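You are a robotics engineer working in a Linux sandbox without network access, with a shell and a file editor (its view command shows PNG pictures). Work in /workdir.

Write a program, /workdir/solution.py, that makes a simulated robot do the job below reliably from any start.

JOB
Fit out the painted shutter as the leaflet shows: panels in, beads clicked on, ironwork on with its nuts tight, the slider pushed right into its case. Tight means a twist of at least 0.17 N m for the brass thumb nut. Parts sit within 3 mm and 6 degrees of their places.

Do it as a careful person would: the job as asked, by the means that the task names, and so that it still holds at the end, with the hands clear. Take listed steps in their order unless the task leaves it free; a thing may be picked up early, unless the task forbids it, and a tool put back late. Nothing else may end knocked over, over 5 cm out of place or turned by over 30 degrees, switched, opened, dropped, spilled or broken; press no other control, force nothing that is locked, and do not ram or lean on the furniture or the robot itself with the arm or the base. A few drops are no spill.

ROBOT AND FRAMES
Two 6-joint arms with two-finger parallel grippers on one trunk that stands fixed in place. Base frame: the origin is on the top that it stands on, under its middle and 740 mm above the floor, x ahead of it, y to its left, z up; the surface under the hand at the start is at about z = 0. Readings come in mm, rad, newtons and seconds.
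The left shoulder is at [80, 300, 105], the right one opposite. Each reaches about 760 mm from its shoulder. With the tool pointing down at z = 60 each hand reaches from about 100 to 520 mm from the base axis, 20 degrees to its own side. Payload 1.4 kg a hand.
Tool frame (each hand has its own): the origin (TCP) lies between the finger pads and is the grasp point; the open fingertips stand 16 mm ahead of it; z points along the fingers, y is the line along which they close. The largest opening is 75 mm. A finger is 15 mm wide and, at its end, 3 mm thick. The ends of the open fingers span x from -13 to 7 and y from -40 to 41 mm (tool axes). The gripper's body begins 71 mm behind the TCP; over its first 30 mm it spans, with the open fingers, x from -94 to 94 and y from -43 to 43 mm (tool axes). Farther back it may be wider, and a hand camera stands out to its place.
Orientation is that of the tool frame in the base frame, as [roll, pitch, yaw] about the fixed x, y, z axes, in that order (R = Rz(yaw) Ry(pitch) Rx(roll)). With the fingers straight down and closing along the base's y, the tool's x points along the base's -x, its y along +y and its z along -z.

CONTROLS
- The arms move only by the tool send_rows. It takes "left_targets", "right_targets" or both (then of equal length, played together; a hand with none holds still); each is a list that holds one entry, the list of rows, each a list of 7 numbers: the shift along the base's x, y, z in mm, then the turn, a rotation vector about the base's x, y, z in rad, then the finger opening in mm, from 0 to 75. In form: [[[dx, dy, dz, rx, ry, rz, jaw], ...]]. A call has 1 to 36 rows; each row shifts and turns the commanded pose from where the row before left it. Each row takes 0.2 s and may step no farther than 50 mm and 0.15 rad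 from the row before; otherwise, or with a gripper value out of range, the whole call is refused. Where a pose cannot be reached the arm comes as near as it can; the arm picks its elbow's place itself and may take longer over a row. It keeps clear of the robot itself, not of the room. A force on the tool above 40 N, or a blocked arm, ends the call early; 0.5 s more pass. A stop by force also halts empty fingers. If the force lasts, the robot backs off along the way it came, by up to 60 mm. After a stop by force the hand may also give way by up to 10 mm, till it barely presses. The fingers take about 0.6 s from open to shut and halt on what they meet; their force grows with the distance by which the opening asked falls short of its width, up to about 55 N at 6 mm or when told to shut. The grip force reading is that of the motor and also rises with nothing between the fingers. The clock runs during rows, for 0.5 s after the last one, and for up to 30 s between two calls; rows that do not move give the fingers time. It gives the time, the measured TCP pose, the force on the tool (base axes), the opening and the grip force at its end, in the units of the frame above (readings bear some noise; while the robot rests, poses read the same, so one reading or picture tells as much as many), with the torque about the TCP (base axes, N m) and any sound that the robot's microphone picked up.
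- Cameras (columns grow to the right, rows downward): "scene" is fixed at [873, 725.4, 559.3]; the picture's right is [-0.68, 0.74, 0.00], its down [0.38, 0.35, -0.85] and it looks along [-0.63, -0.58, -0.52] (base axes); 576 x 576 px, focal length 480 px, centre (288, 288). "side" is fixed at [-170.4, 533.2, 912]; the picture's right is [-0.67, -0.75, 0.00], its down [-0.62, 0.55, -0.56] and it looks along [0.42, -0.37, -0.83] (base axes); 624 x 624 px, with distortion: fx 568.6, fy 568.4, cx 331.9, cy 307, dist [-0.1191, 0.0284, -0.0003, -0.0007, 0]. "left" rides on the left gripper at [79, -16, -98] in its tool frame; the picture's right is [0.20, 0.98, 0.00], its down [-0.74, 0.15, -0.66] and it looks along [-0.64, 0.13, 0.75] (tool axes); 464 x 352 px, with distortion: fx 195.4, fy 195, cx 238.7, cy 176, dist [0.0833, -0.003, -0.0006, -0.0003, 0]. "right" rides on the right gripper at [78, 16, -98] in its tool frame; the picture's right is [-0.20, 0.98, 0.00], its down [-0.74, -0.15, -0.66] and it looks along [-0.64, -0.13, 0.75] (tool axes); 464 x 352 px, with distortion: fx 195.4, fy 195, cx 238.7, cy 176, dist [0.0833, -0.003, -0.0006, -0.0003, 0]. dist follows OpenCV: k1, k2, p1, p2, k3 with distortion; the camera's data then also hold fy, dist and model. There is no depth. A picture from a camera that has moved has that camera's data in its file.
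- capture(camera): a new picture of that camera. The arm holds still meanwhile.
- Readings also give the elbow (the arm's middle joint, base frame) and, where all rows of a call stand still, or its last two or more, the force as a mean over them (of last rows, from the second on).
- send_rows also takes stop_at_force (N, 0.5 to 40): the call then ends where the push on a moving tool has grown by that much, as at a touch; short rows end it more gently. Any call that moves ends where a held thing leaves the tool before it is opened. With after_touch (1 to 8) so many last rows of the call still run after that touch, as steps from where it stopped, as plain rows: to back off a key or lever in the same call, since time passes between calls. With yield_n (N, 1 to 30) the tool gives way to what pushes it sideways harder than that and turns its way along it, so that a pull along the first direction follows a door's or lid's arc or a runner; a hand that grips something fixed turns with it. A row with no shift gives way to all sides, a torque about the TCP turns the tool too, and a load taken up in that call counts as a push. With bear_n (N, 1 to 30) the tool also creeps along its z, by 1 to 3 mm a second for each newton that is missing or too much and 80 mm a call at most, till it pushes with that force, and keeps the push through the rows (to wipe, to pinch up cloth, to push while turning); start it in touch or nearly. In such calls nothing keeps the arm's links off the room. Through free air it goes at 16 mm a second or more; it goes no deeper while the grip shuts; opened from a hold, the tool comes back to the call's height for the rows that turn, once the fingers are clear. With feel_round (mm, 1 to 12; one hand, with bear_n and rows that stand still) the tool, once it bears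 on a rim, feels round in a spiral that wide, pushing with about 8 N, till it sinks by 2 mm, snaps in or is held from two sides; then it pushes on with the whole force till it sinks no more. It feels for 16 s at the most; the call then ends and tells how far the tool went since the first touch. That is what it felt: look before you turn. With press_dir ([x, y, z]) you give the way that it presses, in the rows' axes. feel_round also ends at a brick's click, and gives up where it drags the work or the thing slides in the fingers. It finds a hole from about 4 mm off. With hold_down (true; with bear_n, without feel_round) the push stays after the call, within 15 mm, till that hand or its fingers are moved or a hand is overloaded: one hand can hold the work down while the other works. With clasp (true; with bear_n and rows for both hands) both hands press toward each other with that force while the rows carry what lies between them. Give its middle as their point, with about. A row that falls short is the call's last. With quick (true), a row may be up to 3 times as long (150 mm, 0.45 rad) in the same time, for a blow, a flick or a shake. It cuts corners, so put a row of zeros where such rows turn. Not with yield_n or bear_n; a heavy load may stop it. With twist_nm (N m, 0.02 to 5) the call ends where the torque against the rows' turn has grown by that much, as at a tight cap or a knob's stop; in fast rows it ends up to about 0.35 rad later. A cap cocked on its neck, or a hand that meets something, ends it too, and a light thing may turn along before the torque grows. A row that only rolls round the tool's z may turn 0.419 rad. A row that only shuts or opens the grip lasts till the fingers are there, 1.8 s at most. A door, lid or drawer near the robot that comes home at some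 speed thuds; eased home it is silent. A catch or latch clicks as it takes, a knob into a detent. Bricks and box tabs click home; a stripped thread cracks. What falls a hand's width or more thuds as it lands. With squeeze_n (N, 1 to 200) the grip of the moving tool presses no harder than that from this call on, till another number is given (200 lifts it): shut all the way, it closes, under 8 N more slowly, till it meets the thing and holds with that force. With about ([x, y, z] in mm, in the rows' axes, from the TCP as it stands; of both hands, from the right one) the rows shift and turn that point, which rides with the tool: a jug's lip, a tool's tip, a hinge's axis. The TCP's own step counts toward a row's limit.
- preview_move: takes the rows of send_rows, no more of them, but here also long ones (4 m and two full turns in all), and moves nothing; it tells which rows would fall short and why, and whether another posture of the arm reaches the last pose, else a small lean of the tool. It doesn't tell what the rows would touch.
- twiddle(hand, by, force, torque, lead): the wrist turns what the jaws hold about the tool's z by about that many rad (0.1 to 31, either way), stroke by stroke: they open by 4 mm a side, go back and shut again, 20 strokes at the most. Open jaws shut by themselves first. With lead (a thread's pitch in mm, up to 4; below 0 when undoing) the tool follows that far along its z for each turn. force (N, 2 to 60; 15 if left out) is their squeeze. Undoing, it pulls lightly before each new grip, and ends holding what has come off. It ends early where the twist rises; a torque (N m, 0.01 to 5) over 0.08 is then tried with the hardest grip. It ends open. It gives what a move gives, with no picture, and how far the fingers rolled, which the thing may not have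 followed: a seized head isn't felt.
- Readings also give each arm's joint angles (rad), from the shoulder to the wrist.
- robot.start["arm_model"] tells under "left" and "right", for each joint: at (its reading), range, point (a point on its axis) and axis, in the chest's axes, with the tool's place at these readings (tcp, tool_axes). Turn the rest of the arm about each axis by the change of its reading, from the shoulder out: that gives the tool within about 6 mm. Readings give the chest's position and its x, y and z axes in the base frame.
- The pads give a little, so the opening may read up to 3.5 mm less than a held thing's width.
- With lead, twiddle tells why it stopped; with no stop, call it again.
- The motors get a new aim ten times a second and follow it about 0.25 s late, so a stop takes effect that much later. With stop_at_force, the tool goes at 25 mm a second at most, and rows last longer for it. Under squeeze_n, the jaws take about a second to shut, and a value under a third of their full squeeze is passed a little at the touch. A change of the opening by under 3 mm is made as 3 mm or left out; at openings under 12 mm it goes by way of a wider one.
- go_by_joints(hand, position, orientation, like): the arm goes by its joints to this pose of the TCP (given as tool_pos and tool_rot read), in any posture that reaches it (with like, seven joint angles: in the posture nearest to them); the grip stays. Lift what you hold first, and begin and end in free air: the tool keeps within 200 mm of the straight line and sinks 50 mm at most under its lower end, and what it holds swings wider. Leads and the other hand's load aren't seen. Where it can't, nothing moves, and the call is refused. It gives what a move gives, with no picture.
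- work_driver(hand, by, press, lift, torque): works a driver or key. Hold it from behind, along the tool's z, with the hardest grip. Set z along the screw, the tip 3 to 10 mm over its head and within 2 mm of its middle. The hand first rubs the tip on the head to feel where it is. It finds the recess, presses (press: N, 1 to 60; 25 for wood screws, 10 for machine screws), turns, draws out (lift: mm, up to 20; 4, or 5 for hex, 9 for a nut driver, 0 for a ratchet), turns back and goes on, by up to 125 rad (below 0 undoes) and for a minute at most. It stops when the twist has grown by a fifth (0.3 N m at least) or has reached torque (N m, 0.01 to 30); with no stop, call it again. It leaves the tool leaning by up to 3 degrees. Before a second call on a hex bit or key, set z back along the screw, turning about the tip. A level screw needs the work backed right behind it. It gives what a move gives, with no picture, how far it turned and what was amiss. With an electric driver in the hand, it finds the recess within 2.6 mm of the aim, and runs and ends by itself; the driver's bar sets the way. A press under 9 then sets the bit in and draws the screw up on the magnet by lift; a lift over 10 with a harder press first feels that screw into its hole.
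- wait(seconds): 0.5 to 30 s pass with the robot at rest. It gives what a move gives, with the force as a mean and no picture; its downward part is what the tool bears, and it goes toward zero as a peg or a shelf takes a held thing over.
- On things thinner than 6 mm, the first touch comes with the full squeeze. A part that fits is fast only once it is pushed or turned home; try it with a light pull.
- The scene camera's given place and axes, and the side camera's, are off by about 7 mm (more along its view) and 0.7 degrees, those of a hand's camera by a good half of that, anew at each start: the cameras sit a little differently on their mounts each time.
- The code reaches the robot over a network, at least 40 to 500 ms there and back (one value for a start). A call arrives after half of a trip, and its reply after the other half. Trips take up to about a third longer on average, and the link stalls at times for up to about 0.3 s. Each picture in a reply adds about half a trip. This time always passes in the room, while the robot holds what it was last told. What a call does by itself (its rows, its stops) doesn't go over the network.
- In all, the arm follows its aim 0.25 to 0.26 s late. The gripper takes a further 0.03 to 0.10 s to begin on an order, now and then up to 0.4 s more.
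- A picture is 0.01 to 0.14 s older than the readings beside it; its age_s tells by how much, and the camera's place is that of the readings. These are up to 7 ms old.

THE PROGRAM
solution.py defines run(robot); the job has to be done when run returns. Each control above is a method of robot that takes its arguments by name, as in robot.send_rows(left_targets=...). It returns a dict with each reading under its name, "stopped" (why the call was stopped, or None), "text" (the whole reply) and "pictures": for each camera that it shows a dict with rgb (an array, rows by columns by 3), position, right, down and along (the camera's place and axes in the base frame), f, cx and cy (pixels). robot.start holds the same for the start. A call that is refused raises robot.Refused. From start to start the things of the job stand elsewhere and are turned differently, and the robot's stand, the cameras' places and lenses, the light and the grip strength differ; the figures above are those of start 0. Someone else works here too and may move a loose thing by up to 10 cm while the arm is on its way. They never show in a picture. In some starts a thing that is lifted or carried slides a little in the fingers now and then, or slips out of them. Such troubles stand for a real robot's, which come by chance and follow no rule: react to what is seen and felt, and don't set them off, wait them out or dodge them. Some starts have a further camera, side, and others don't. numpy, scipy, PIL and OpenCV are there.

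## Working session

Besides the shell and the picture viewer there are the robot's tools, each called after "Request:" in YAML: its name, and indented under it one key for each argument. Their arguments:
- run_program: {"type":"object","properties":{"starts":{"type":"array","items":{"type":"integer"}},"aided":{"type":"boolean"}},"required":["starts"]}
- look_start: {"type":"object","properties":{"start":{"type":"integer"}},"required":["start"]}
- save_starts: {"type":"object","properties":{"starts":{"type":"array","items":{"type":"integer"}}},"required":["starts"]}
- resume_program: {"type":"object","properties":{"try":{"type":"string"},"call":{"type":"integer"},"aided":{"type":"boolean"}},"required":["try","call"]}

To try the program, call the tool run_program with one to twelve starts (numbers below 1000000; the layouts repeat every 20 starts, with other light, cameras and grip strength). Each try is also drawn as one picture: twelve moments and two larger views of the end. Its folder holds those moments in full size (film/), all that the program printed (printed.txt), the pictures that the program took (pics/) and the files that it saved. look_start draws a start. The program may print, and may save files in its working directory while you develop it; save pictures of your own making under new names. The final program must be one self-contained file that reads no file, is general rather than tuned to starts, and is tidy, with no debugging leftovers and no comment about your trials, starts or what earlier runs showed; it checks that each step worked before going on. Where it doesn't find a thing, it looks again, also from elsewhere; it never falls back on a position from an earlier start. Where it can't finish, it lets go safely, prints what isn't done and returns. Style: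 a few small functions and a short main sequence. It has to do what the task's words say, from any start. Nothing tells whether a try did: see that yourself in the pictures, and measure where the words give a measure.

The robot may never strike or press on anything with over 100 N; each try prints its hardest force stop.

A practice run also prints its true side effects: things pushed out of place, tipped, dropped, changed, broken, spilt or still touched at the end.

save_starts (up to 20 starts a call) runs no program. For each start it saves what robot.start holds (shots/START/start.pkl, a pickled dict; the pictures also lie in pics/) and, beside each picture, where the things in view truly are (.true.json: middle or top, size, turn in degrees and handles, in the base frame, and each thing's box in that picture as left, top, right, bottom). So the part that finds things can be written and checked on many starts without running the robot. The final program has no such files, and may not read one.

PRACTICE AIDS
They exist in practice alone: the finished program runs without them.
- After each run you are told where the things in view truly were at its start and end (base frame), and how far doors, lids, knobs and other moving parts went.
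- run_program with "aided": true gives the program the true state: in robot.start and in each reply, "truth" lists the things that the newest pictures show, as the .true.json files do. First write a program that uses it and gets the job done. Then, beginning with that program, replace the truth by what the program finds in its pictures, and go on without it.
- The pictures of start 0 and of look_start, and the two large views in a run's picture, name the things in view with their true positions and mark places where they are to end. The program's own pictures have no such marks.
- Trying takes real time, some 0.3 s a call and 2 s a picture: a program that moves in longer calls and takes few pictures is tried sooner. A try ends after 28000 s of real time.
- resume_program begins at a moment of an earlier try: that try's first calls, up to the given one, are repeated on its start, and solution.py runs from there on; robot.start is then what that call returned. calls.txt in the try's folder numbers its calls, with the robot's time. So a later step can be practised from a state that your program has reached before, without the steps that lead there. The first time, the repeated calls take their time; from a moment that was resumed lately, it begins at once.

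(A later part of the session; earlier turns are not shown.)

```bash
cd /workdir && cat src/b_vision.py
```

```text
# ---------------------------------------------------------------- pictures


def tint(rgb):
    """Colours in the terms of COLOURS."""
    v = np.log(np.maximum(rgb, 0) + 8)
    return np.stack([.45 * v.mean(-1), v[..., 0] - v[..., 1], v[..., 2] - v[..., 1]], -1)


class View:
    """A picture with its lens, its camera's pose and a mask of the pixels that show the room."""

    def __init__(self, picture):
        self.rgb = picture["rgb"].astype(np.float32)
        self.focal = np.array([picture["f"], picture.get("fy", picture["f"])])
        self.centre = np.array([picture["cx"], picture["cy"]]) - .5
        self.lens = np.array(picture.get("dist", np.zeros(5)))
        self.pose = shift(*picture["position"])
        axes = np.array([picture["right"], picture["down"], picture["along"]]).T
        self.pose[:3, :3] = Rotation.from_matrix(axes).as_matrix()
        self.free = np.zeros(self.rgb.shape[:2], bool)
        self.free[2:-2, 2:-2] = True

    def pixels(self, points):
        """Where points, given in the camera's axes, are seen."""
        x, y = (np.clip(points[..., i] / np.maximum(points[..., 2], 1), -2, 2) for i in (0, 1))
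        r, k = x * x + y * y, self.lens
        scale = 1 + r * (k[0] + k[1] * r)
        return self.centre + self.focal * np.stack([x * scale + 2 * k[2] * x * y + k[3] * (r + 2 * x * x),
                                                    y * scale + 2 * k[3] * x * y + k[2] * (r + 2 * y * y)], -1)

    def normals(self, points, tangents):
        """Normals of edges in the picture, and the pixels that these edges move per mm along each axis."""
        normal = unit(self.pixels(points + .1 * unit(tangents)) - self.pixels(points))[:, ::-1] * (1, -1)
        moves = [((self.pixels(points + d) - self.pixels(points - d)) * normal).sum(1) for d in np.eye(3) / 2]
        return normal, np.stack(moves, 1)

    def shows(self, pixels):
        i = np.rint(pixels).astype(int)
        return self.free[i[..., 1].clip(0, self.free.shape[0] - 1), i[..., 0].clip(0, self.free.shape[1] - 1)]

    def without(self, parts, material):
        """A copy that does not show what these parts have of a material."""
        view, known = copy.copy(self), np.zeros(self.free.shape, np.uint8)
        for part in parts:
            for corners, m in part.shape.solids:
                points = carry(inv(self.pose) @ part.pose, corners)
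                if m == material and points[:, 2].min() > 20:
                    cv2.fillConvexPoly(known, cv2.convexHull(np.rint(self.pixels(points)).astype(np.int32)), 1)
        view.free = self.free & (cv2.dilate(known, np.ones((3, 3))) == 0)
        return view

    def colours(self, pixels):
        u = pixels.astype(np.float32)
        return cv2.remap(self.rgb, u[..., 0], u[..., 1], cv2.INTER_CUBIC, borderMode=cv2.BORDER_REPLICATE)


def cast(scene, rays):
    """First hits of rays from the camera in a scene of (shape, pose in the camera's axes)."""
    depth, material, normal = np.full(len(rays), 1e9), np.full(len(rays), ANY), np.zeros_like(rays)
    for shape, pose in scene:
        some = np.flatnonzero(norm(np.cross(unit(rays), pose[:3, 3]), axis=1) < shape.radius)
        if len(some):
            t, m, n = shape.hit(inv(pose)[:3, 3], rays[some] @ pose[:3, :3])
            nearer = t < depth[some]
            some = some[nearer]
            depth[some], material[some], normal[some] = t[nearer], m[nearer], n[nearer] @ pose[:3, :3].T
    return depth, material, normal


def edge_points(shape, eye, focal):
    """Points with tangents, about 3 pixels apart, on the edges and hole rims that face the eye."""
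    front = (shape.planes[:, :3] @ eye + shape.planes[:, 3] > 0)[shape.faces]
    sharp = shape.planes[shape.faces, :3].prod(1).sum(1) < .6
    a, b = shape.ends[(front[:, 0] != front[:, 1]) | (front[:, 0] & sharp)].transpose(1, 0, 2)
    sight = (a + b) / 2 - eye
    counts = np.ceil(norm(np.cross(b - a, unit(sight)), axis=1) * focal / norm(sight, axis=1) / 3)
    counts = counts.astype(int).clip(1, 150)
    edge = np.repeat(np.arange(len(counts)), counts)
    t = (np.arange(len(edge)) - (np.cumsum(counts) - counts)[edge] + .5) / counts[edge]
    points, tangents = [a[edge] + (b - a)[edge] * t[:, None]], [(b - a)[edge]]
    for x, y, radius in shape.holes:
        sight = eye - (x, y, 0)
        if focal * (2 * radius * sight[2] - PLATE * norm(sight[:2])) / (sight @ sight) < 3.5:
            continue
        angle = np.arctan2(eye[1] - y, eye[0] - x) + np.radians(range(-75, 76, 25))
        out = np.c_[np.cos(angle), np.sin(angle), 0 * angle]
        points.append(radius * out + (x, y, PLATE))
        tangents.append(np.cross(out, (0, 0, 1)))
    return np.vstack(points), np.vstack(tangents), np.arange(sum(map(len, points))) >= len(edge)


def outline(view, shape, pose, scene, creases):
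    """Visible points of a shape's edges, in the camera's axes.

    Each comes with its normal, its moves, the materials on both sides and its flank: 0 or 1 at the ends, else 2.
    """
    points, tangents, rim = edge_points(shape, inv(pose)[:3, 3], view.focal[0])
    flank = np.where(rim | (abs(tangents[:, 0]) > abs(tangents[:, 1])), 2, points[:, 0] > 0)
    points, tangents = carry(pose, points), tangents @ pose[:3, :3].T
    keep = view.shows(view.pixels(points)) & (points[:, 2] > 20) & (norm(points, axis=1) < 680)
    points, tangents, rim, flank = points[keep], tangents[keep], rim[keep], flank[keep]
    normal, moves = view.normals(points, tangents)
    aside = .5 * moves / np.maximum((moves ** 2).sum(1, keepdims=True), 1e-9)
    (t0, m0, n0), (t1, m1, n1) = cast(scene, points - aside), cast(scene, points + aside)
    hidden_by = (1 - np.maximum(t0, t1)) * norm(points, axis=1)
    keep = (hidden_by < 2.5) & (rim | (m0 != m1) | (abs(t0 - t1) > .04) | creases & ((n0 * n1).sum(1) < .6))
    sides = np.where(rim[:, None], ANY, np.c_[m0, m1])
    return points[keep], normal[keep], moves[keep], sides[keep], flank[keep]


def find_edges(view, pixels, normal, sides, reach):
    """Offset along each normal to the edge that best parts the expected materials, and its merit."""
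    if not len(pixels):
        return np.zeros(0), np.zeros(0)
    steps = np.arange(-reach - 2.5, reach + 2.6, .5)
    line, along = pixels[:, None] + steps[:, None] * normal[:, None], normal[:, None, ::-1] * (1, -1)
    rgb = sum(view.colours(line + k * along) for k in (-1, 0, 1)) / 3
    slope = norm(rgb[:, 2:] - rgb[:, :-2], axis=-1)
    slope = (slope[:, :-2] + 2 * slope[:, 1:-1] + slope[:, 2:]) / 4
    before, here, after = slope[:, 2:-4], slope[:, 3:-3], slope[:, 4:-2]
    colour, steps = tint(rgb), steps[5:-5]
    change, due = colour[:, 9:-1] - colour[:, 1:-9], (COLOURS[sides[:, 1]] - COLOURS[sides[:, 0]])[:, None]
    size, vague = norm(change, axis=-1), np.isin(sides, (ANY, STEEL))
    merit = (unit(change) * unit(due)).sum(-1) * (.6 * ramp(size, 0, .12) + .4 * ramp(size, 0, .4))
    for k, seen in enumerate((colour[:, 1:-9], colour[:, 9:-1])):
        off = norm((seen - COLOURS[sides[:, k], None])[..., 1:], axis=-1)
        merit *= np.exp(-(off / np.where(sides[:, k, None] == BRASS, 1.4, .7)) ** 2)
    plain = np.where((sides == BRASS).sum(1, keepdims=True) == 1, .22, .4) * ramp(size, 0, .15)
    merit = np.where(vague.any(1)[:, None], .7 * ramp(size, 0, .25), np.maximum(merit, plain))
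    merit = np.where((sides == (ANY, BLACK)).all(1)[:, None], ramp(change[..., 0], 0, -.25), merit)
    merit *= (here >= before) & (here > after) & view.shows(line[:, 5:-5])
    merit *= ramp(here, 1, 5)
    best = np.arange(len(pixels)), (merit * np.exp(-.4 * (steps / reach) ** 2)).argmax(1)
    fine = .25 * (before - after)[best] / np.minimum((before - 2 * here + after)[best], -1e-6)
    return steps[best[1]] + fine.clip(-.5, .5), np.where(merit[best] > .2, merit[best], 0)


def edge_terms(view, shape, pose, scene, reach, creases=False):
    """Normal equations for a small move of a shape in the camera's axes; per flank, points that fit and all points."""
    points, normal, moves, sides, flank = outline(view, shape, pose, scene, creases)
    offset, merit = find_edges(view, view.pixels(points), normal, sides, reach)
    jacobian = np.c_[moves, np.cross(points, moves)]
    weight = merit / (1 + (offset / max(reach / 3, .7)) ** 2) * np.where((sides == BENCH).any(1), .3, 1)
    agreement = ramp(merit, 0, .45) * np.exp(-(offset / 1.5) ** 2)
    telling = np.where((sides[:, 0] != sides[:, 1]) | (sides[:, 0] == ANY), 1, .25)
    tally = np.array([np.bincount(flank, agreement * telling, 3), np.bincount(flank, telling, 3)])
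    return jacobian.T @ (jacobian * weight[:, None]), jacobian.T @ (weight * offset), tally


def adjoint(T):
    """Turns a small move in T's own axes into one in the axes that T is given in."""
    R = T[:3, :3]
    return np.block([[R, np.cross(T[:3, 3], R.T).T], [np.zeros((3, 3)), R]])


def scene_of(view, parts):
    back = inv(view.pose)
    return [(SHUTTER, back)] + [(p.shape, back @ p.pose) for p in parts]


def fit_camera(view, expected, doubt, parts, reaches):
    """Refines a camera's pose by the edges of the shutter and of the fitted parts.

    Returns its new covariance and the share of the shutter's edges that fit.
    """
    prior, known = inv(doubt), [0] + [i + 1 for i, p in enumerate(parts) if p.fitted]
    for reach in reaches:
        scene = scene_of(view, parts)
        hs, bs, tallies = zip(*(edge_terms(view, *scene[i], scene, reach) for i in known))
        doubt = inv(prior + sum(hs))
        view.pose = view.pose @ from_vector(-doubt @ (sum(bs) + prior @ to_vector(inv(expected) @ view.pose)))
    return doubt, tallies[0][0].sum() / (tallies[0][1].sum() + 20)


def fit_part(views, part, others, doubt, reaches=(8, 5, 3, 2, 2), about=None):
    """Refines a part's pose by its edges and scores it. Its doubt is about its own origin, or about another pose."""
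    first = part.pose
    axes = adjoint(inv(shift(*first[:3, 3]) if about is None else about) @ first)
    prior = axes.T @ np.diag(doubt ** -2.) @ axes
    for reach in reaches:
        H, g, tally = prior.copy(), -prior @ to_vector(inv(first) @ part.pose), 0
        for view in views:
            scene = scene_of(view, others + [part])
            h, b, counts = edge_terms(view, *scene[-1], scene, reach, True)
            link = adjoint(scene[-1][1])
            H, g, tally = H + link.T @ h @ link, g + link.T @ b, tally + counts
        part.pose = part.pose @ from_vector(np.linalg.solve(H, g))
    good, count = tally
    part.score = good.sum() / (count.sum() + 3) * ((good + .5) / (count + .5))[:2].min() ** .5
    part.whole = count[:2].min() > 1.5
    return part


# ---------------------------------------------------------------- finding things


def likeness(colour, material):
    """From 0 to 1: how much each colour looks like the material."""
    light, red, blue = np.moveaxis(colour, -1, 0)
    if material == TEAL:
        return ramp(red, 0, -.2)
    if material == RED:
        return ramp(red, .25, .4) * ramp(blue, -.55, -.45)
    if material == ORANGE:
        return ramp(red, .3, .45) * ramp(blue, -.25, -.4)
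    if material == BRASS:
        return ramp(blue, -.5, -.75) * ramp(red, .62, .5)
    if material == STEEL:    # it mirrors the room, so it is known only by standing out
        around = cv2.medianBlur((colour * 60 + 80).clip(0, 255).astype(np.uint8), 21)
        return ramp(norm(colour - (around - 79.5) / 60, axis=-1), .06, .2)
    return ramp(blue, -.22, -.13) * ramp(abs(red - .05), .25, .15) * ramp(light, 2.2, 2.05)


def top_view(view, middle, half, z, cell):
    """Colours of a square of the level z from above, where they are seen, and the square's corner."""
    corner = np.subtract(middle, half)
    xs, ys = (corner[i] + np.arange(0, 2 * half, cell) for i in (0, 1))
    grid = np.stack([*np.meshgrid(xs, ys), np.full((len(ys), len(xs)), z)], -1)
    pixels = view.pixels(carry(inv(view.pose), grid))
    return tint(view.colours(pixels)), view.shows(pixels), corner


def white_balance(views):
    """Gains for red, green and blue that give the board its known colour."""
    points = box(range(-140, 221, 20), np.r_[-440:-239:20, 240:441:20], [BOARD])
    pixels = [view.pixels(carry(inv(view.pose), points)) for view in views]
    seen = np.vstack([view.colours(u[None])[0][view.shows(u)] for view, u in zip(views, pixels)])
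    return (BOARD_RGB / np.median(seen, 0)).astype(np.float32)


def stencil(solids, degrees, cell, rim):
    """+1 inside the plans of solids turned by an angle, -1 in a band around them, each summing to one."""
    half = int((norm(np.vstack(solids)[:, :2], axis=1).max() + rim) / cell + 2)
    x = np.arange(-half, half + 1) * cell
    hulls = [ConvexHull(carry(spot(0, 0, 0, degrees), corners)[:, :2]).equations for corners in solids]
    gap = np.min([np.max([a * x + b * x[:, None] + c for a, b, c in hull], 0) for hull in hulls], 0)
    inside, band = gap < .5, (gap > rim / 3) & (gap < rim)
    return (inside / inside.sum() - band / band.sum()).astype(np.float32)


def best_matches(layers, angles, cell, rim, least, most):
    """Peaks (score, x, y, degrees) of the match between top views and their solids, best first."""
    scores = np.array([np.min([cv2.filter2D(image.astype(np.float32), -1, stencil(solids, a, cell, rim),
                                            borderType=cv2.BORDER_CONSTANT) for image, solids in layers], 0)
                       for a in angles])
    best = cv2.GaussianBlur(scores.max(0), (0, 0), 1)
    peaks = np.argwhere((best > least) & (best >= cv2.dilate(best, np.ones((13, 13)))))
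    return sorted(((best[r, c], c * cell, r * cell, angles[scores[:, r, c].argmax()]) for r, c in peaks))[::-1][:most]


def shutter_match(views, middle, half, angles):
    """The pose of the red frame that best explains the views."""
    image = 0
    for view in views:
        colour, seen, corner = top_view(view, middle, half, TOP, 3)
        red = likeness(colour, RED)
        image = image + seen * (red - (1 - red) * ramp(colour[..., 2], -.2, -.3) * ramp(colour[..., 0], 1.9, 2.1))
    found = best_matches([(image, [corners for corners, _ in SHUTTER.solids[:5]])], angles, 3, 24, 0, 1)
    _, x, y, degrees = found[0] if found else (0, half, half, 0)
    return spot(corner[0] + x, corner[1] + y, 0, degrees)


def ground(points, parts=()):
    """Heights of what lies uppermost at some points."""
    eye = np.r_[points[:, :2].mean(0), 5000]
    scene = [(SHUTTER, shift(*-eye))] + [(p.shape, shift(*-eye) @ p.pose) for p in parts]
    return (1 - cast(scene, points * (1, 1, 0) - eye)[0].clip(max=1)) * eye[2]


def resting(shape, pose, parts):
    """The poses in which a shape may rest about there: level, and aslant where it lies across an edge."""
    middle, skin = carry(pose, shape.middle), carry(pose, shape.skin)
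    under = ground(skin, parts)
    poses = [shift(0, 0, np.sort(under)[len(under) // 2] - skin[:, 2].min() + shape.corners[:, 2].min()) @ pose]
    if np.ptp(under) > 2:
        lift, a, b = linprog([1, 0, 0], -np.c_[np.ones(len(skin)), (skin - middle)[:, :2]], skin[:, 2] - under,
                             bounds=[(None, None), (-.5, .5), (-.5, .5)]).x
        poses.append(shift(*middle) @ from_vector([0, 0, lift, *np.arctan([b, -a]), 0]) @ shift(*-middle) @ pose)
    return poses


def on_sight_line(view, seen, kind, degrees, roll, parts):
    """Resting poses of a part, so turned and rolled, whose middle the camera sees where it sees a point."""
    shape, sight, poses = SHAPES[kind], view.pose[:3, 3] - seen, []
    for level in (BOARD, 0, 25, 45):
        pose = spot(0, 0, level, degrees) @ laid(kind, roll)
        middle = carry(pose, shape.middle)
        pose = shift(*seen + sight * (middle - seen)[2] / sight[2] - middle) @ pose
        for guess in resting(shape, pose, parts):
            higher = carry(guess, shape.middle)[2] - middle[2]
            guess = shift(*sight[:2] * higher / sight[2], 0) @ guess
            if abs(higher) < 11 and all(apart(guess, other) > 2 for other in poses):
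                poses.append(guess)
    return poses


def inside_score(views, part):
    """From 0 to 1: whether the part's body has its colour and enough of it is in view."""
    mix, score = np.random.default_rng(0), 1.
    for material in set(part.shape.materials) - {STEEL, ANY}:
        points = np.vstack([mix.dirichlet(np.full(len(corners), 1.5 / len(corners)), 60) @ corners
                            for corners, m in part.shape.solids if m == material])
        pixels = [view.pixels(carry(inv(view.pose) @ part.pose, points)) for view in views]
        seen = np.array([view.shows(u) for view, u in zip(views, pixels)])
        colour = np.array([tint(view.colours(u[None])[0]) for view, u in zip(views, pixels)])
        like = np.maximum(likeness(colour, material), (material == BLACK) * ramp(colour[..., 0], 1.65, 1.5))
        score *= ramp(seen.mean(1).max(), .1, .4) * ramp((like * seen).sum() / (seen.sum() + 1), .1, .6)
    return score


def refit(views, kind, pose, others):
    """A part that lies about there, fitted and scored. Only several views can tell its height and its slant."""
    part = Part(kind, pose)
    doubt = spread((8, 8, .4), (.3, .3, 8)) if part.level() else spread((8, 8, 2), (5, 5, 8))
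    fit_part(views, part, others, doubt, (5, 3, 3, 2, 2) if kind == "nut" else (8, 5, 3, 2, 2))
    if len(views) > 1:
        fit_part(views, part, others, spread(2, 3), (5, 3, 2, 2))
    part.score *= inside_score(views, part)
    return part


def examine(views, kind, pose, others):
    """The part that best fits the views, of those that lie about there in any of the ways that look much alike."""
    ways = {"hinge": [(degrees, 0) for degrees in (0, 90, 180, 270)], "case": [(0, 0), (180, 0)],
            "long bead": [(0, 0), (0, 90)], "short bead": [(0, 0), (0, 90)],
            "nut": [(0, 0), (0, 180)] + list(itertools.product(range(0, 360, 20), (62, 90)))}
    found, seen = [Part(kind, pose)], carry(pose, SHAPES[kind].middle)
    far = norm(views[0].pose[:3, 3] - seen) > 290
    for degrees, roll in ways.get(kind, [(0, stance(kind, pose))]):
        found += [refit(views, kind, guess, others)
                  for guess in on_sight_line(views[0], seen, kind, heading(pose) + degrees, roll, others)]
        if kind == "nut" and len(views) == 1 and (far or not .2 < max(p.score for p in found) < .68):
            break
    return max(found, key=lambda p: p.score * (1 if p.pose[2, 2] > .998 else .93))


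def coverage(views, shape, point, others):
    """A function that tells, for poses of a shape near a point, how much of its colour they cover in the views."""
    chance, corner = np.random.default_rng(0), np.r_[point[:2] - 140, -10]
    cells = np.moveaxis(np.indices((70, 70, 28)), 0, -1) * 4. + corner
    columns, votes = cells.reshape(-1, 28, 3), []
    buried = (ground(columns[:, 0], others).reshape(70, 70, 1) - cells[..., 2]).clip(-8, 8)
    for view in views:
        there = carry(inv(view.pose), columns)
        pixels, scene = view.pixels(there), scene_of(view, others)
        seen = view.shows(pixels) & np.stack([cast(scene, there[:, k])[0] > .98 for k in range(28)], 1)
        votes.append((seen * (2 * likeness(tint(view.colours(pixels)), shape.materials[0]) - 1)).reshape(buried.shape))
    body = np.vstack([chance.dirichlet(np.full(len(c), 1.5 / len(c)), 3000) @ c for c, _ in shape.solids])
    areas = [len(np.unique(np.delete(body, axis, 1) // 3, axis=0)) for axis in range(3)]
    body = chance.choice(body[np.unique(body // 5, axis=0, return_index=True)[1]], 100)

    def covered(poses):
        points = np.moveaxis(poses[:, :3, :3] @ body.T + poses[:, :3, 3:] - corner[:, None], 1, 0) / 4
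        total = -sum(areas) * map_coordinates(buried, points, order=1, cval=8).clip(0).mean(1)
        for view, vote in zip(views, votes):
            sight = unit(view.pose[:3, 3] - poses[:, :3, 3])[:, None] @ poses[:, :3, :3]
            total += abs(sight[:, 0]) @ areas * map_coordinates(vote, points, order=1).mean(1)
        return total

    return covered


def tumbled(views, kind, point, others):
    """The part, at any slant near a point, that best explains the views; found by many random climbs."""
    shape, chance = SHAPES[kind], np.random.default_rng(0)
    covered = coverage(views, shape, point, others)
    state = np.c_[chance.uniform(-100, 100, (600, 3)) * (1, 1, .25) + (*point[:2], 30), chance.normal(0, (1, 1, 2), (600, 3))]
    poses, scores = np.tile(np.eye(4), (600, 1, 1)), np.full(600, -np.inf)
    for k, step in enumerate(np.geomspace(1.5, .1, 120)):
        tried, moved = state + step * chance.normal(0, spread(12, 20), state.shape), poses.copy()
        moved[:, :3, :3] = Rotation.from_rotvec(tried[:, 3:]).as_matrix()
        moved[:, :3, 3] = tried[:, :3] - moved[:, :3, :3] @ shape.middle
        score = covered(moved)
        better = score > scores
        state[better], poses[better], scores[better] = tried[better], moved[better], score[better]
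        if k == 20:    # all go on from the best spots, each in its own turn
            state[:, :3], scores[:] = chance.choice(state[np.argsort(-scores)[:20], :3], 600), -np.inf
    leads = []
    for pose in poses[np.argsort(-scores)[:300]]:
        if len(leads) < 16 and all(apart(nearest_alike(kind, pose, lead), lead) > 16 for lead in leads):
            leads.append(pose)
    found = [fit_part(views, Part(kind, pose), others, spread(5, 10), (8, 6, 4)) for pose in leads]
    found = [refit(views, kind, part.pose, others) for part in found]
    for part, share in zip(found, covered(np.array([p.pose for p in found])) / max(scores.max(), 1)):
        part.score *= ramp(share, .3, .85)
        part.share = share
    return found


def plan_layers(view, kind, roll, middle, half, fitted):
    """For each material of a part: how much the view from above looks like it, and the part's low solids of it."""
    layers = []
    for material in set(SHAPES[kind].materials) - {ANY}:
        solids = [carry(laid(kind, roll), corners) for corners, m in SHAPES[kind].solids if m == material]
        height = solids[0][:, 2].mean()
        colour, seen, _ = top_view(view.without(fitted, material), middle[:2], half, middle[2] + height + 1, 2)
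        layers.append((likeness(colour, material) * seen, [c for c in solids if c[:, 2].mean() < height + 12]))
    return layers


def detect(view, kind, middle, half, fitted):
    """Loose parts of one kind that the view shows on or near a level square, best first."""
    found = []
    for roll in (0, *ROLLS[kind]) if kind in ("handle", "slider") else [0]:
        layers = plan_layers(view, kind, roll, middle, half, fitted)
        angles = range(0, 1 if kind == "nut" else 180 if kind in TWO_WAY and not roll else 360, 6)
        if min(image.sum() for image, _ in layers) > 20:
            poses = [spot(*np.add(middle, (x - half, y - half, 0)), degrees) @ laid(kind, roll)
                     for _, x, y, degrees in best_matches(layers, angles, 2, 12, .25, 3 if roll else 6)]
            found += [examine([view], kind, pose, fitted) for pose in poses if pose[0, 3] < 300]
    return sorted((p for p in found if p.pose[0, 3] < 260), key=lambda p: -p.score)
```

```bash
cd /workdir && cat src/c_arm.py
```

```text
# ---------------------------------------------------------------- arms

DOWN = np.diag([-1., 1, -1, 1])                        # the tool with its fingers straight down
FLANGE = shift(-44, 0, -166.25) @ DOWN                 # the tool as seen from the wrist
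LOW = np.array([-2.4, -1.5, -1.0, -3.05, -1.5, -2.04])
HIGH = np.array([2.4, 2.0, 1.45, -.05, 1.5, 2.04])
# The left hand's finger outlines as its camera sees them, each from its root outside over the tip to the inside.
FINGERS = np.array([[[5.3, -25.7, -59.5], [5.4, -25.6, -54.7], [5.3, -8.1, -12.7], [4.9, -3.5, 14.1],
                     [4.6, -.8, 16.3], [-11.4, -.4, 9.3], [-50.5, -2.8, -35.5]],
                    [[3.3, 24.5, -65.6], [5.0, 22.6, -49.4], [5.3, 6.9, -12.4], [5.1, 2.0, 15.3],
                     [3.9, 0, 16.0], [-6.6, -1.5, 12.4], [-49.4, 1.7, -32.4]]])
# Errors of an arm: its foot, joint zeros, sag, the tool's seat, and what holds near the last look alone.
ERRORS = np.r_[spread((20, 20, 5), (1, 1, 3.5)), np.radians([2.5] * 4 + [5] + [.8] * 5), spread(1, .3), spread(.8, .2)]
LOCAL = slice(22, 28)


def forward(a):
    """The tool's pose, from the arm's foot, at joint angles a."""
    return (turn(2, a[0]) @ shift(20, 0, 105) @ turn(1, a[1]) @ shift(0, 0, 264) @ turn(1, a[2]) @ shift(245, 0, 60)
            @ turn(1, a[3]) @ shift(0, 0, -74) @ turn(0, a[4]) @ turn(2, a[5]) @ FLANGE)


def inverse(tool):
    """Joint angles for tool poses given from the arm's foot; out of reach the elbow is past its limit."""
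    x, y, up, _ = np.moveaxis(tool @ inv(FLANGE), (-2, -1), (0, 1))
    swing, forearm = np.arctan2(y[3], x[3]), np.hypot(245, 60)
    out, aside = np.cos(swing) * x + np.sin(swing) * y, np.cos(swing) * y - np.sin(swing) * x
    pitch = np.arctan2(out[2], up[2])
    r, z = out[3] - 20 + 74 * np.sin(pitch), up[3] - 105 + 74 * np.cos(pitch)
    bend = np.arccos(np.clip((r * r + z * z - 264 ** 2 - forearm ** 2) / (2 * 264 * forearm), -1, 1))
    shoulder = np.arctan2(r, z) - np.arctan2(forearm * np.sin(bend), 264 + forearm * np.cos(bend))
    elbow = bend - np.arctan2(245, 60)
    return np.stack([swing, shoulder, elbow, pitch - shoulder - elbow, -np.arcsin(np.clip(aside[2], -1, 1)),
                     np.arctan2(aside[0], aside[1])], -1)


TUCKED = inverse(shift(270, 0, 200) @ turn(1, -.26) @ DOWN)


def slack(a):
    """How far, in rad, joint angles are from their nearest limit."""
    return np.minimum(a - LOW, HIGH - a).min(-1)


def stretch(a):
    """From 0 to 1: how near the arm is to being straight, where its model no longer holds well."""
    return ramp(a[..., 2], -.55, -.95)


def joint_path(corners, step=.12):
    """Joint angles in even steps from the first corner through the others."""
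    path = []
    for a, b in zip(corners, corners[1:]):
        count = int(max(np.abs(b - a).max() / step, norm(forward(a)[:3, 3] - forward(b)[:3, 3]) / (290 * step))) + 1
        path += [a + (b - a) * (k + 1) / count for k in range(count)]
    return path


def routes(start, goal):
    """Ways for the tool from one pose to another: straight, then level at several heights, then more and more drawn in."""
    a, b = inverse(start), inverse(goal)
    straight = [start, *map(forward, joint_path([a, b]))]
    for lift in (None, 0, 12, 25):
        heights = np.linspace(start[2, 3], goal[2, 3], len(straight))
        route = [shift(0, 0, (z if lift is None else heights.max() + lift) - T[2, 3]) @ T for z, T in zip(heights, straight)]
        if slack(inverse(np.array(route))).min() > 0:
            yield route[1:] if lift is None else route + [goal]
    for tuck in (0, .1, .2, .35, .6, 1):
        corners = [a, *(end + tuck * (TUCKED - end) * (0, 1, 1, 1, 1, 0) for end in (a, b)), b]
        yield list(map(forward, joint_path(corners)))


def between(A, B, t):
    T = shift(*(A[:3, 3] + t * (B[:3, 3] - A[:3, 3])))
    T[:3, :3] = A[:3, :3] @ from_vector(t * to_vector(inv(A) @ B))[:3, :3]
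    return T


def rows_through(poses, jaw):
    return [[*map(float, B[:3, 3] - A[:3, 3]), *map(float, to_vector(B @ inv(A))[3:].round(9)), jaw]
            for A, B in zip(poses, poses[1:])]


class Arm:
    """One arm with its hand camera. Its methods take and give true poses, in shutter axes."""

    def __init__(self, robot, name, sounds):
        self.robot, self.name, self.sounds, self.side = robot, name, sounds, 1 if name == "left" else -1
        self.foot = shift(60, 300 * self.side, 0)           # in the robot's axes
        self.stand = self.foot                              # in shutter axes, once the shutter is found
        self.errors, self.doubt = np.zeros(len(ERRORS)), np.diag(ERRORS ** 2)
        self.reply, self.jaw = robot.start, 75.
        self.held = self.grasp = self.taken = None          # the part in the hand, the grip and its first pose there
        self.lost = None                                    # the kind and the last pose of a part that slipped out
        self.shunned, self.previewed = [], {}               # tool poses that went wrong, and those asked about
        self.looked_from, self.gains = self.reading(), 1
        self.mount = self.given_mount = inv(self.foot @ self.reading()) @ View(robot.start["pictures"][name]).pose

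    def read(self, what):
        return self.reply[f"{self.name}_{what}"]

    def reading(self):
        T = shift(*self.read("tool_pos"))
        T[:3, :3] = Rotation.from_euler("xyz", self.read("tool_rot")).as_matrix()
        return inv(self.foot) @ T

    def true(self, reading, errors=None):
        """Where the tool is when it reads so."""
        e, a = self.errors if errors is None else errors, inverse(reading)
        upper, fore, hand = np.sin(a[1]), np.cos(a[1] + a[2]), np.sin(a[1:4].sum())
        sag = [0, e[11] * upper + e[12] * fore, e[13] * fore, e[14] * hand, e[15] * np.sin(a[4]), 0]
        bent = forward(a + np.r_[0, e[6:11]] + sag) @ inv(forward(a)) @ reading
        return self.stand @ from_vector(e[:6]) @ bent @ from_vector(e[16:22] + e[LOCAL])

    def tool(self):
        return self.true(self.reading())

    def aim(self, goal):
        """The reading at which the tool is at the goal."""
        reading = inv(self.stand @ from_vector(self.errors[:6])) @ goal
        for _ in range(3):
            reading = reading @ inv(self.true(reading)) @ goal
        return reading

    def call(self, control, **arguments):
        try:
            self.reply = getattr(self.robot, control)(**arguments)
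        except self.robot.Refused as refusal:
            raise Trouble(f"a move was refused: {refusal}")
        self.sounds.add(str(self.reply.get("heard", "")))
        if self.held and self.read("gripper_width") < self.grasp.width - 6:
            self.held, self.lost = None, (self.held.kind, self.tool() @ self.held.pose)
            raise Trouble("it slipped out of the fingers")
        return self.reply

    def play(self, readings, jaw=None, rest=0, origin=None, **options):
        """Moves on through these readings, from the present one unless told otherwise. Returns why it stopped early."""
        self.jaw = self.jaw if jaw is None else float(min(jaw, 75))
        poses = [self.reading() if origin is None else origin]
        for goal in readings:
            step, start = to_vector(inv(poses[-1]) @ goal), poses[-1]
            count = int(max(norm(step[:3]) / 40, norm(step[3:]) / (.4 if options.get("quick") else .14))) + 1
            poses += [between(start, goal, (k + 1) / count) for k in range(count)]
        rows = rows_through(poses + poses[-1:] * rest, self.jaw)
        for first in range(0, len(rows), 36):
            if self.call("send_rows", **{self.name + "_targets": [rows[first:first + 36]]}, **options)["stopped"]:
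                break
        return self.reply["stopped"]

    def angles(self, goals):
        """Roughly, the joint readings at which the tool is at the goals."""
        return inverse(inv(self.stand @ from_vector(self.errors[:6])) @ goals) - np.r_[0, self.errors[6:11]]

    def reaches(self, goal):
        """Whether the arm gets to a goal without meeting itself. Near the arms' feet, the robot is asked."""
        out, key = (goal - self.stand)[:2, 3], tuple(np.rint(goal[:3] * (30, 30, 30, .3)).flat)
        if min(norm(out), norm(out + (0, 600 * self.side))) < 215 and key not in self.previewed:
            end = inverse(self.aim(shift(*-4 * unit(out), 0) @ goal))
            path = joint_path([inverse(self.reading()), np.r_[end[0], TUCKED[1:5], end[5]], end], .35)
            rows = rows_through([self.reading(), *map(forward, path)], 75.)
            self.previewed[key] = "every row is in reach" in self.robot.preview_move(**{self.name + "_targets": [rows]})
        return self.previewed.get(key, True)

    def give_up(self, goal, why):
        """Ends a step, and has the planner prefer another tool pose next time."""
        self.shunned.append(goal)
        raise Trouble(why)

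    def leaned(self, goal):
        """The goal, leaned outward as little as brings it within reach."""
        x, y = goal[:2, 3] - self.stand[:2, 3]
        pivot = spot(*goal[:3, 3], np.degrees(np.arctan2(y, x)))
        choices = np.array([pivot @ turn(1, -lean) @ inv(pivot) @ goal for lean in np.arange(0, .9, .02)])
        return choices[slack(self.angles(choices)).clip(max=.03).argmax()]

    def move(self, goal, **options):
        return self.play([self.aim(goal)], **options)

    def grip(self, opening):
        self.play([], opening, rest=1)
        return self.read("gripper_width")

    def press(self, way, newtons, **options):
        """Bears on something in a direction."""
        way = unit((self.aim(shift(*10 * way) @ self.tool()) - self.reading())[:3, 3])
        self.play([], rest=6, bear_n=newtons, press_dir=way.tolist(), **options)

    def settle(self, goal, within=.7, tries=5):
        """Creeps up to a goal in free air, against the joints' friction."""
        for _ in range(tries):
            if apart(self.tool(), goal) < within or self.move(goal, rest=1):
                break

    def fingers(self, width):
        return (FINGERS + np.array([[[0, -width / 2, 0]], [[0, width / 2, 0]]])) * (1, self.side, 1)

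    def capture(self):
        """A picture that knows the arm's reading and the hand's opening."""
        view = View(self.robot.capture(camera=self.name)["pictures"][self.name])
        view.rgb *= self.gains
        view.reading, view.width = inv(self.foot) @ view.pose @ inv(self.given_mount), self.read("gripper_width")
        return view

    def mask_hand(self, view):
        hand = np.zeros(view.free.shape, np.uint8)
        for u in view.pixels(carry(inv(self.mount), self.fingers(view.width))):
            cv2.fillPoly(hand, [np.rint(np.vstack([u, (u[-1, 0], 400), (u[0, 0], 400)])).astype(np.int32)], 1)
        hand[int(u[-1, 1]) - 15:] = 1
        view.free &= cv2.dilate(hand, np.ones((7, 7))) == 0

    def calibrate_mount(self, views):
        """Finds the camera's true place on the hand from the open fingers' outlines."""
        ends = self.fingers(75)
        edge = np.repeat(range(6), (6, 25, 14, 1, 4, 25))
        t = np.concatenate([(np.arange(n) + .5) / n for n in np.bincount(edge)])[:, None]
        points = (ends[:, edge] * (1 - t) + ends[:, edge + 1] * t).reshape(-1, 3)
        tangents = ((ends[:, edge + 1] - ends[:, edge]) * np.array([-1, 1])[:, None, None] * self.side).reshape(-1, 3)
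        sides, prior = np.tile((ANY, BLACK), (len(points), 1)), np.diag(spread((3, 3, 6), .4) ** -2)

        def seen(d):
            back = inv(self.given_mount @ from_vector(d))
            return carry(back, points), *views[0].normals(carry(back, points), tangents @ back[:3, :3].T)

        def contrast(d):
            there, normal, _ = seen(d)
            pixels = views[0].pixels(there) + np.array([-3, 3])[:, None, None] * normal
            return sum(-np.diff(tint(view.colours(pixels))[..., 0], axis=0).clip(-.2, 0).mean() for view in views)

        d = max((np.r_[xyz, 0, 0, 0.] for xyz in box(range(-9, 10, 3), range(-9, 10, 3), range(-20, 21, 4))), key=contrast)
        for reach in (8, 6, 4, 3, 2, 2):
            there, normal, moves = seen(d)
            jacobian, H, g = -np.c_[moves, np.cross(there, moves)], prior.copy(), -prior @ d
            for view in views:
                offset, merit = find_edges(view, view.pixels(there), normal, sides, reach)
                weight = 4 / len(views) * merit / (1 + (4 * offset / reach) ** 2)
                H += jacobian.T @ (jacobian * weight[:, None])
                g += jacobian.T @ (weight * offset)
            d = d + np.linalg.solve(H, g)
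        self.mount = self.given_mount @ from_vector(d)

    def expect(self, view):
        """Sets the view's pose by the arm's model; what was local to the last look fades with distance."""
        keep = .9 * np.exp(-norm(to_vector(inv(self.looked_from) @ view.reading) * (1, 1, 1, 200, 200, 200)) / 60)
        far, last = stretch(inverse(view.reading)), self.errors[LOCAL]
        fresh = np.diag(ERRORS[LOCAL] * (1 + 7 * far * bool(self.held))) ** 2 + far * np.outer(last, last)
        self.errors[LOCAL] *= keep
        self.doubt[LOCAL] *= keep
        self.doubt[:, LOCAL] *= keep
        self.doubt[LOCAL, LOCAL] += fresh * (1 - keep ** 2)
        self.looked_from = view.reading
        view.pose = self.true(view.reading) @ self.mount
        return view.pose

    def learn(self, view, parts, rough=False):
        """Fits a view and folds the camera pose that it shows into the arm's errors, as a Kalman filter.

        While the model is still rough, the fit starts from many poses. Returns how well the view fits.
        """
        expected = self.expect(view)
        jacobian = np.array([to_vector(inv(expected) @ self.true(view.reading, self.errors + d) @ self.mount)
                             for d in np.eye(len(ERRORS)) * 1e-5]).T / 1e-5
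        before, starts, fits = jacobian @ self.doubt @ jacobian.T, [expected], []
        rough = bool(rough or np.trace(self.doubt[LOCAL, LOCAL]) > 12)
        if rough:
            starts += [inv(shutter_match([view], (0, 0), 330, range(-14, 15, 2))) @ expected]
            starts += [start @ from_vector(d) for d in np.random.default_rng(0).multivariate_normal(np.zeros(6), before, 8)
                       for start in starts]
        for view.pose in starts:
            after, agreement = fit_camera(view, expected, before, parts, (14, 10, 7) * rough + (8, 5, 3, 2, 2))
            miss = to_vector(inv(expected) @ view.pose)
            fits.append((agreement - .06 * bool(fits) - miss @ inv(before) @ miss / 400, after, view.pose))
            if fits[-1][0] > .62:
                break
        agreement, after, view.pose = max(fits, key=lambda fit: fit[0])
        gain, errors = self.doubt @ jacobian.T @ inv(before), self.errors
        for _ in range(3):
            miss = to_vector(inv(self.true(view.reading) @ self.mount) @ view.pose)
            self.errors = errors + gain @ (miss + jacobian @ (self.errors - errors))
        self.doubt = self.doubt - gain @ (before - after) @ gain.T
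        return agreement

    def calibrate(self, views, order):
        """Fits the arm's model afresh to views of the shutter, taken in this order. Tells whether they agree."""
        self.errors, self.doubt = np.zeros(len(ERRORS)), np.diag(ERRORS ** 2)
        self.calibrate_mount(views)
        for view in views:
            self.mask_hand(view)
        agreements = [self.learn(views[k], [], rough=True) for k in order]
        say(" ".join("%.2f" % a for a in agreements), self.errors[:3], np.degrees(self.errors[3:11]), 100 * white_balance(views))
        if min(agreements[:2]) < .5:
            return False
        self.gains = white_balance(views)
        for view in views:
            view.rgb *= self.gains
        return True
```

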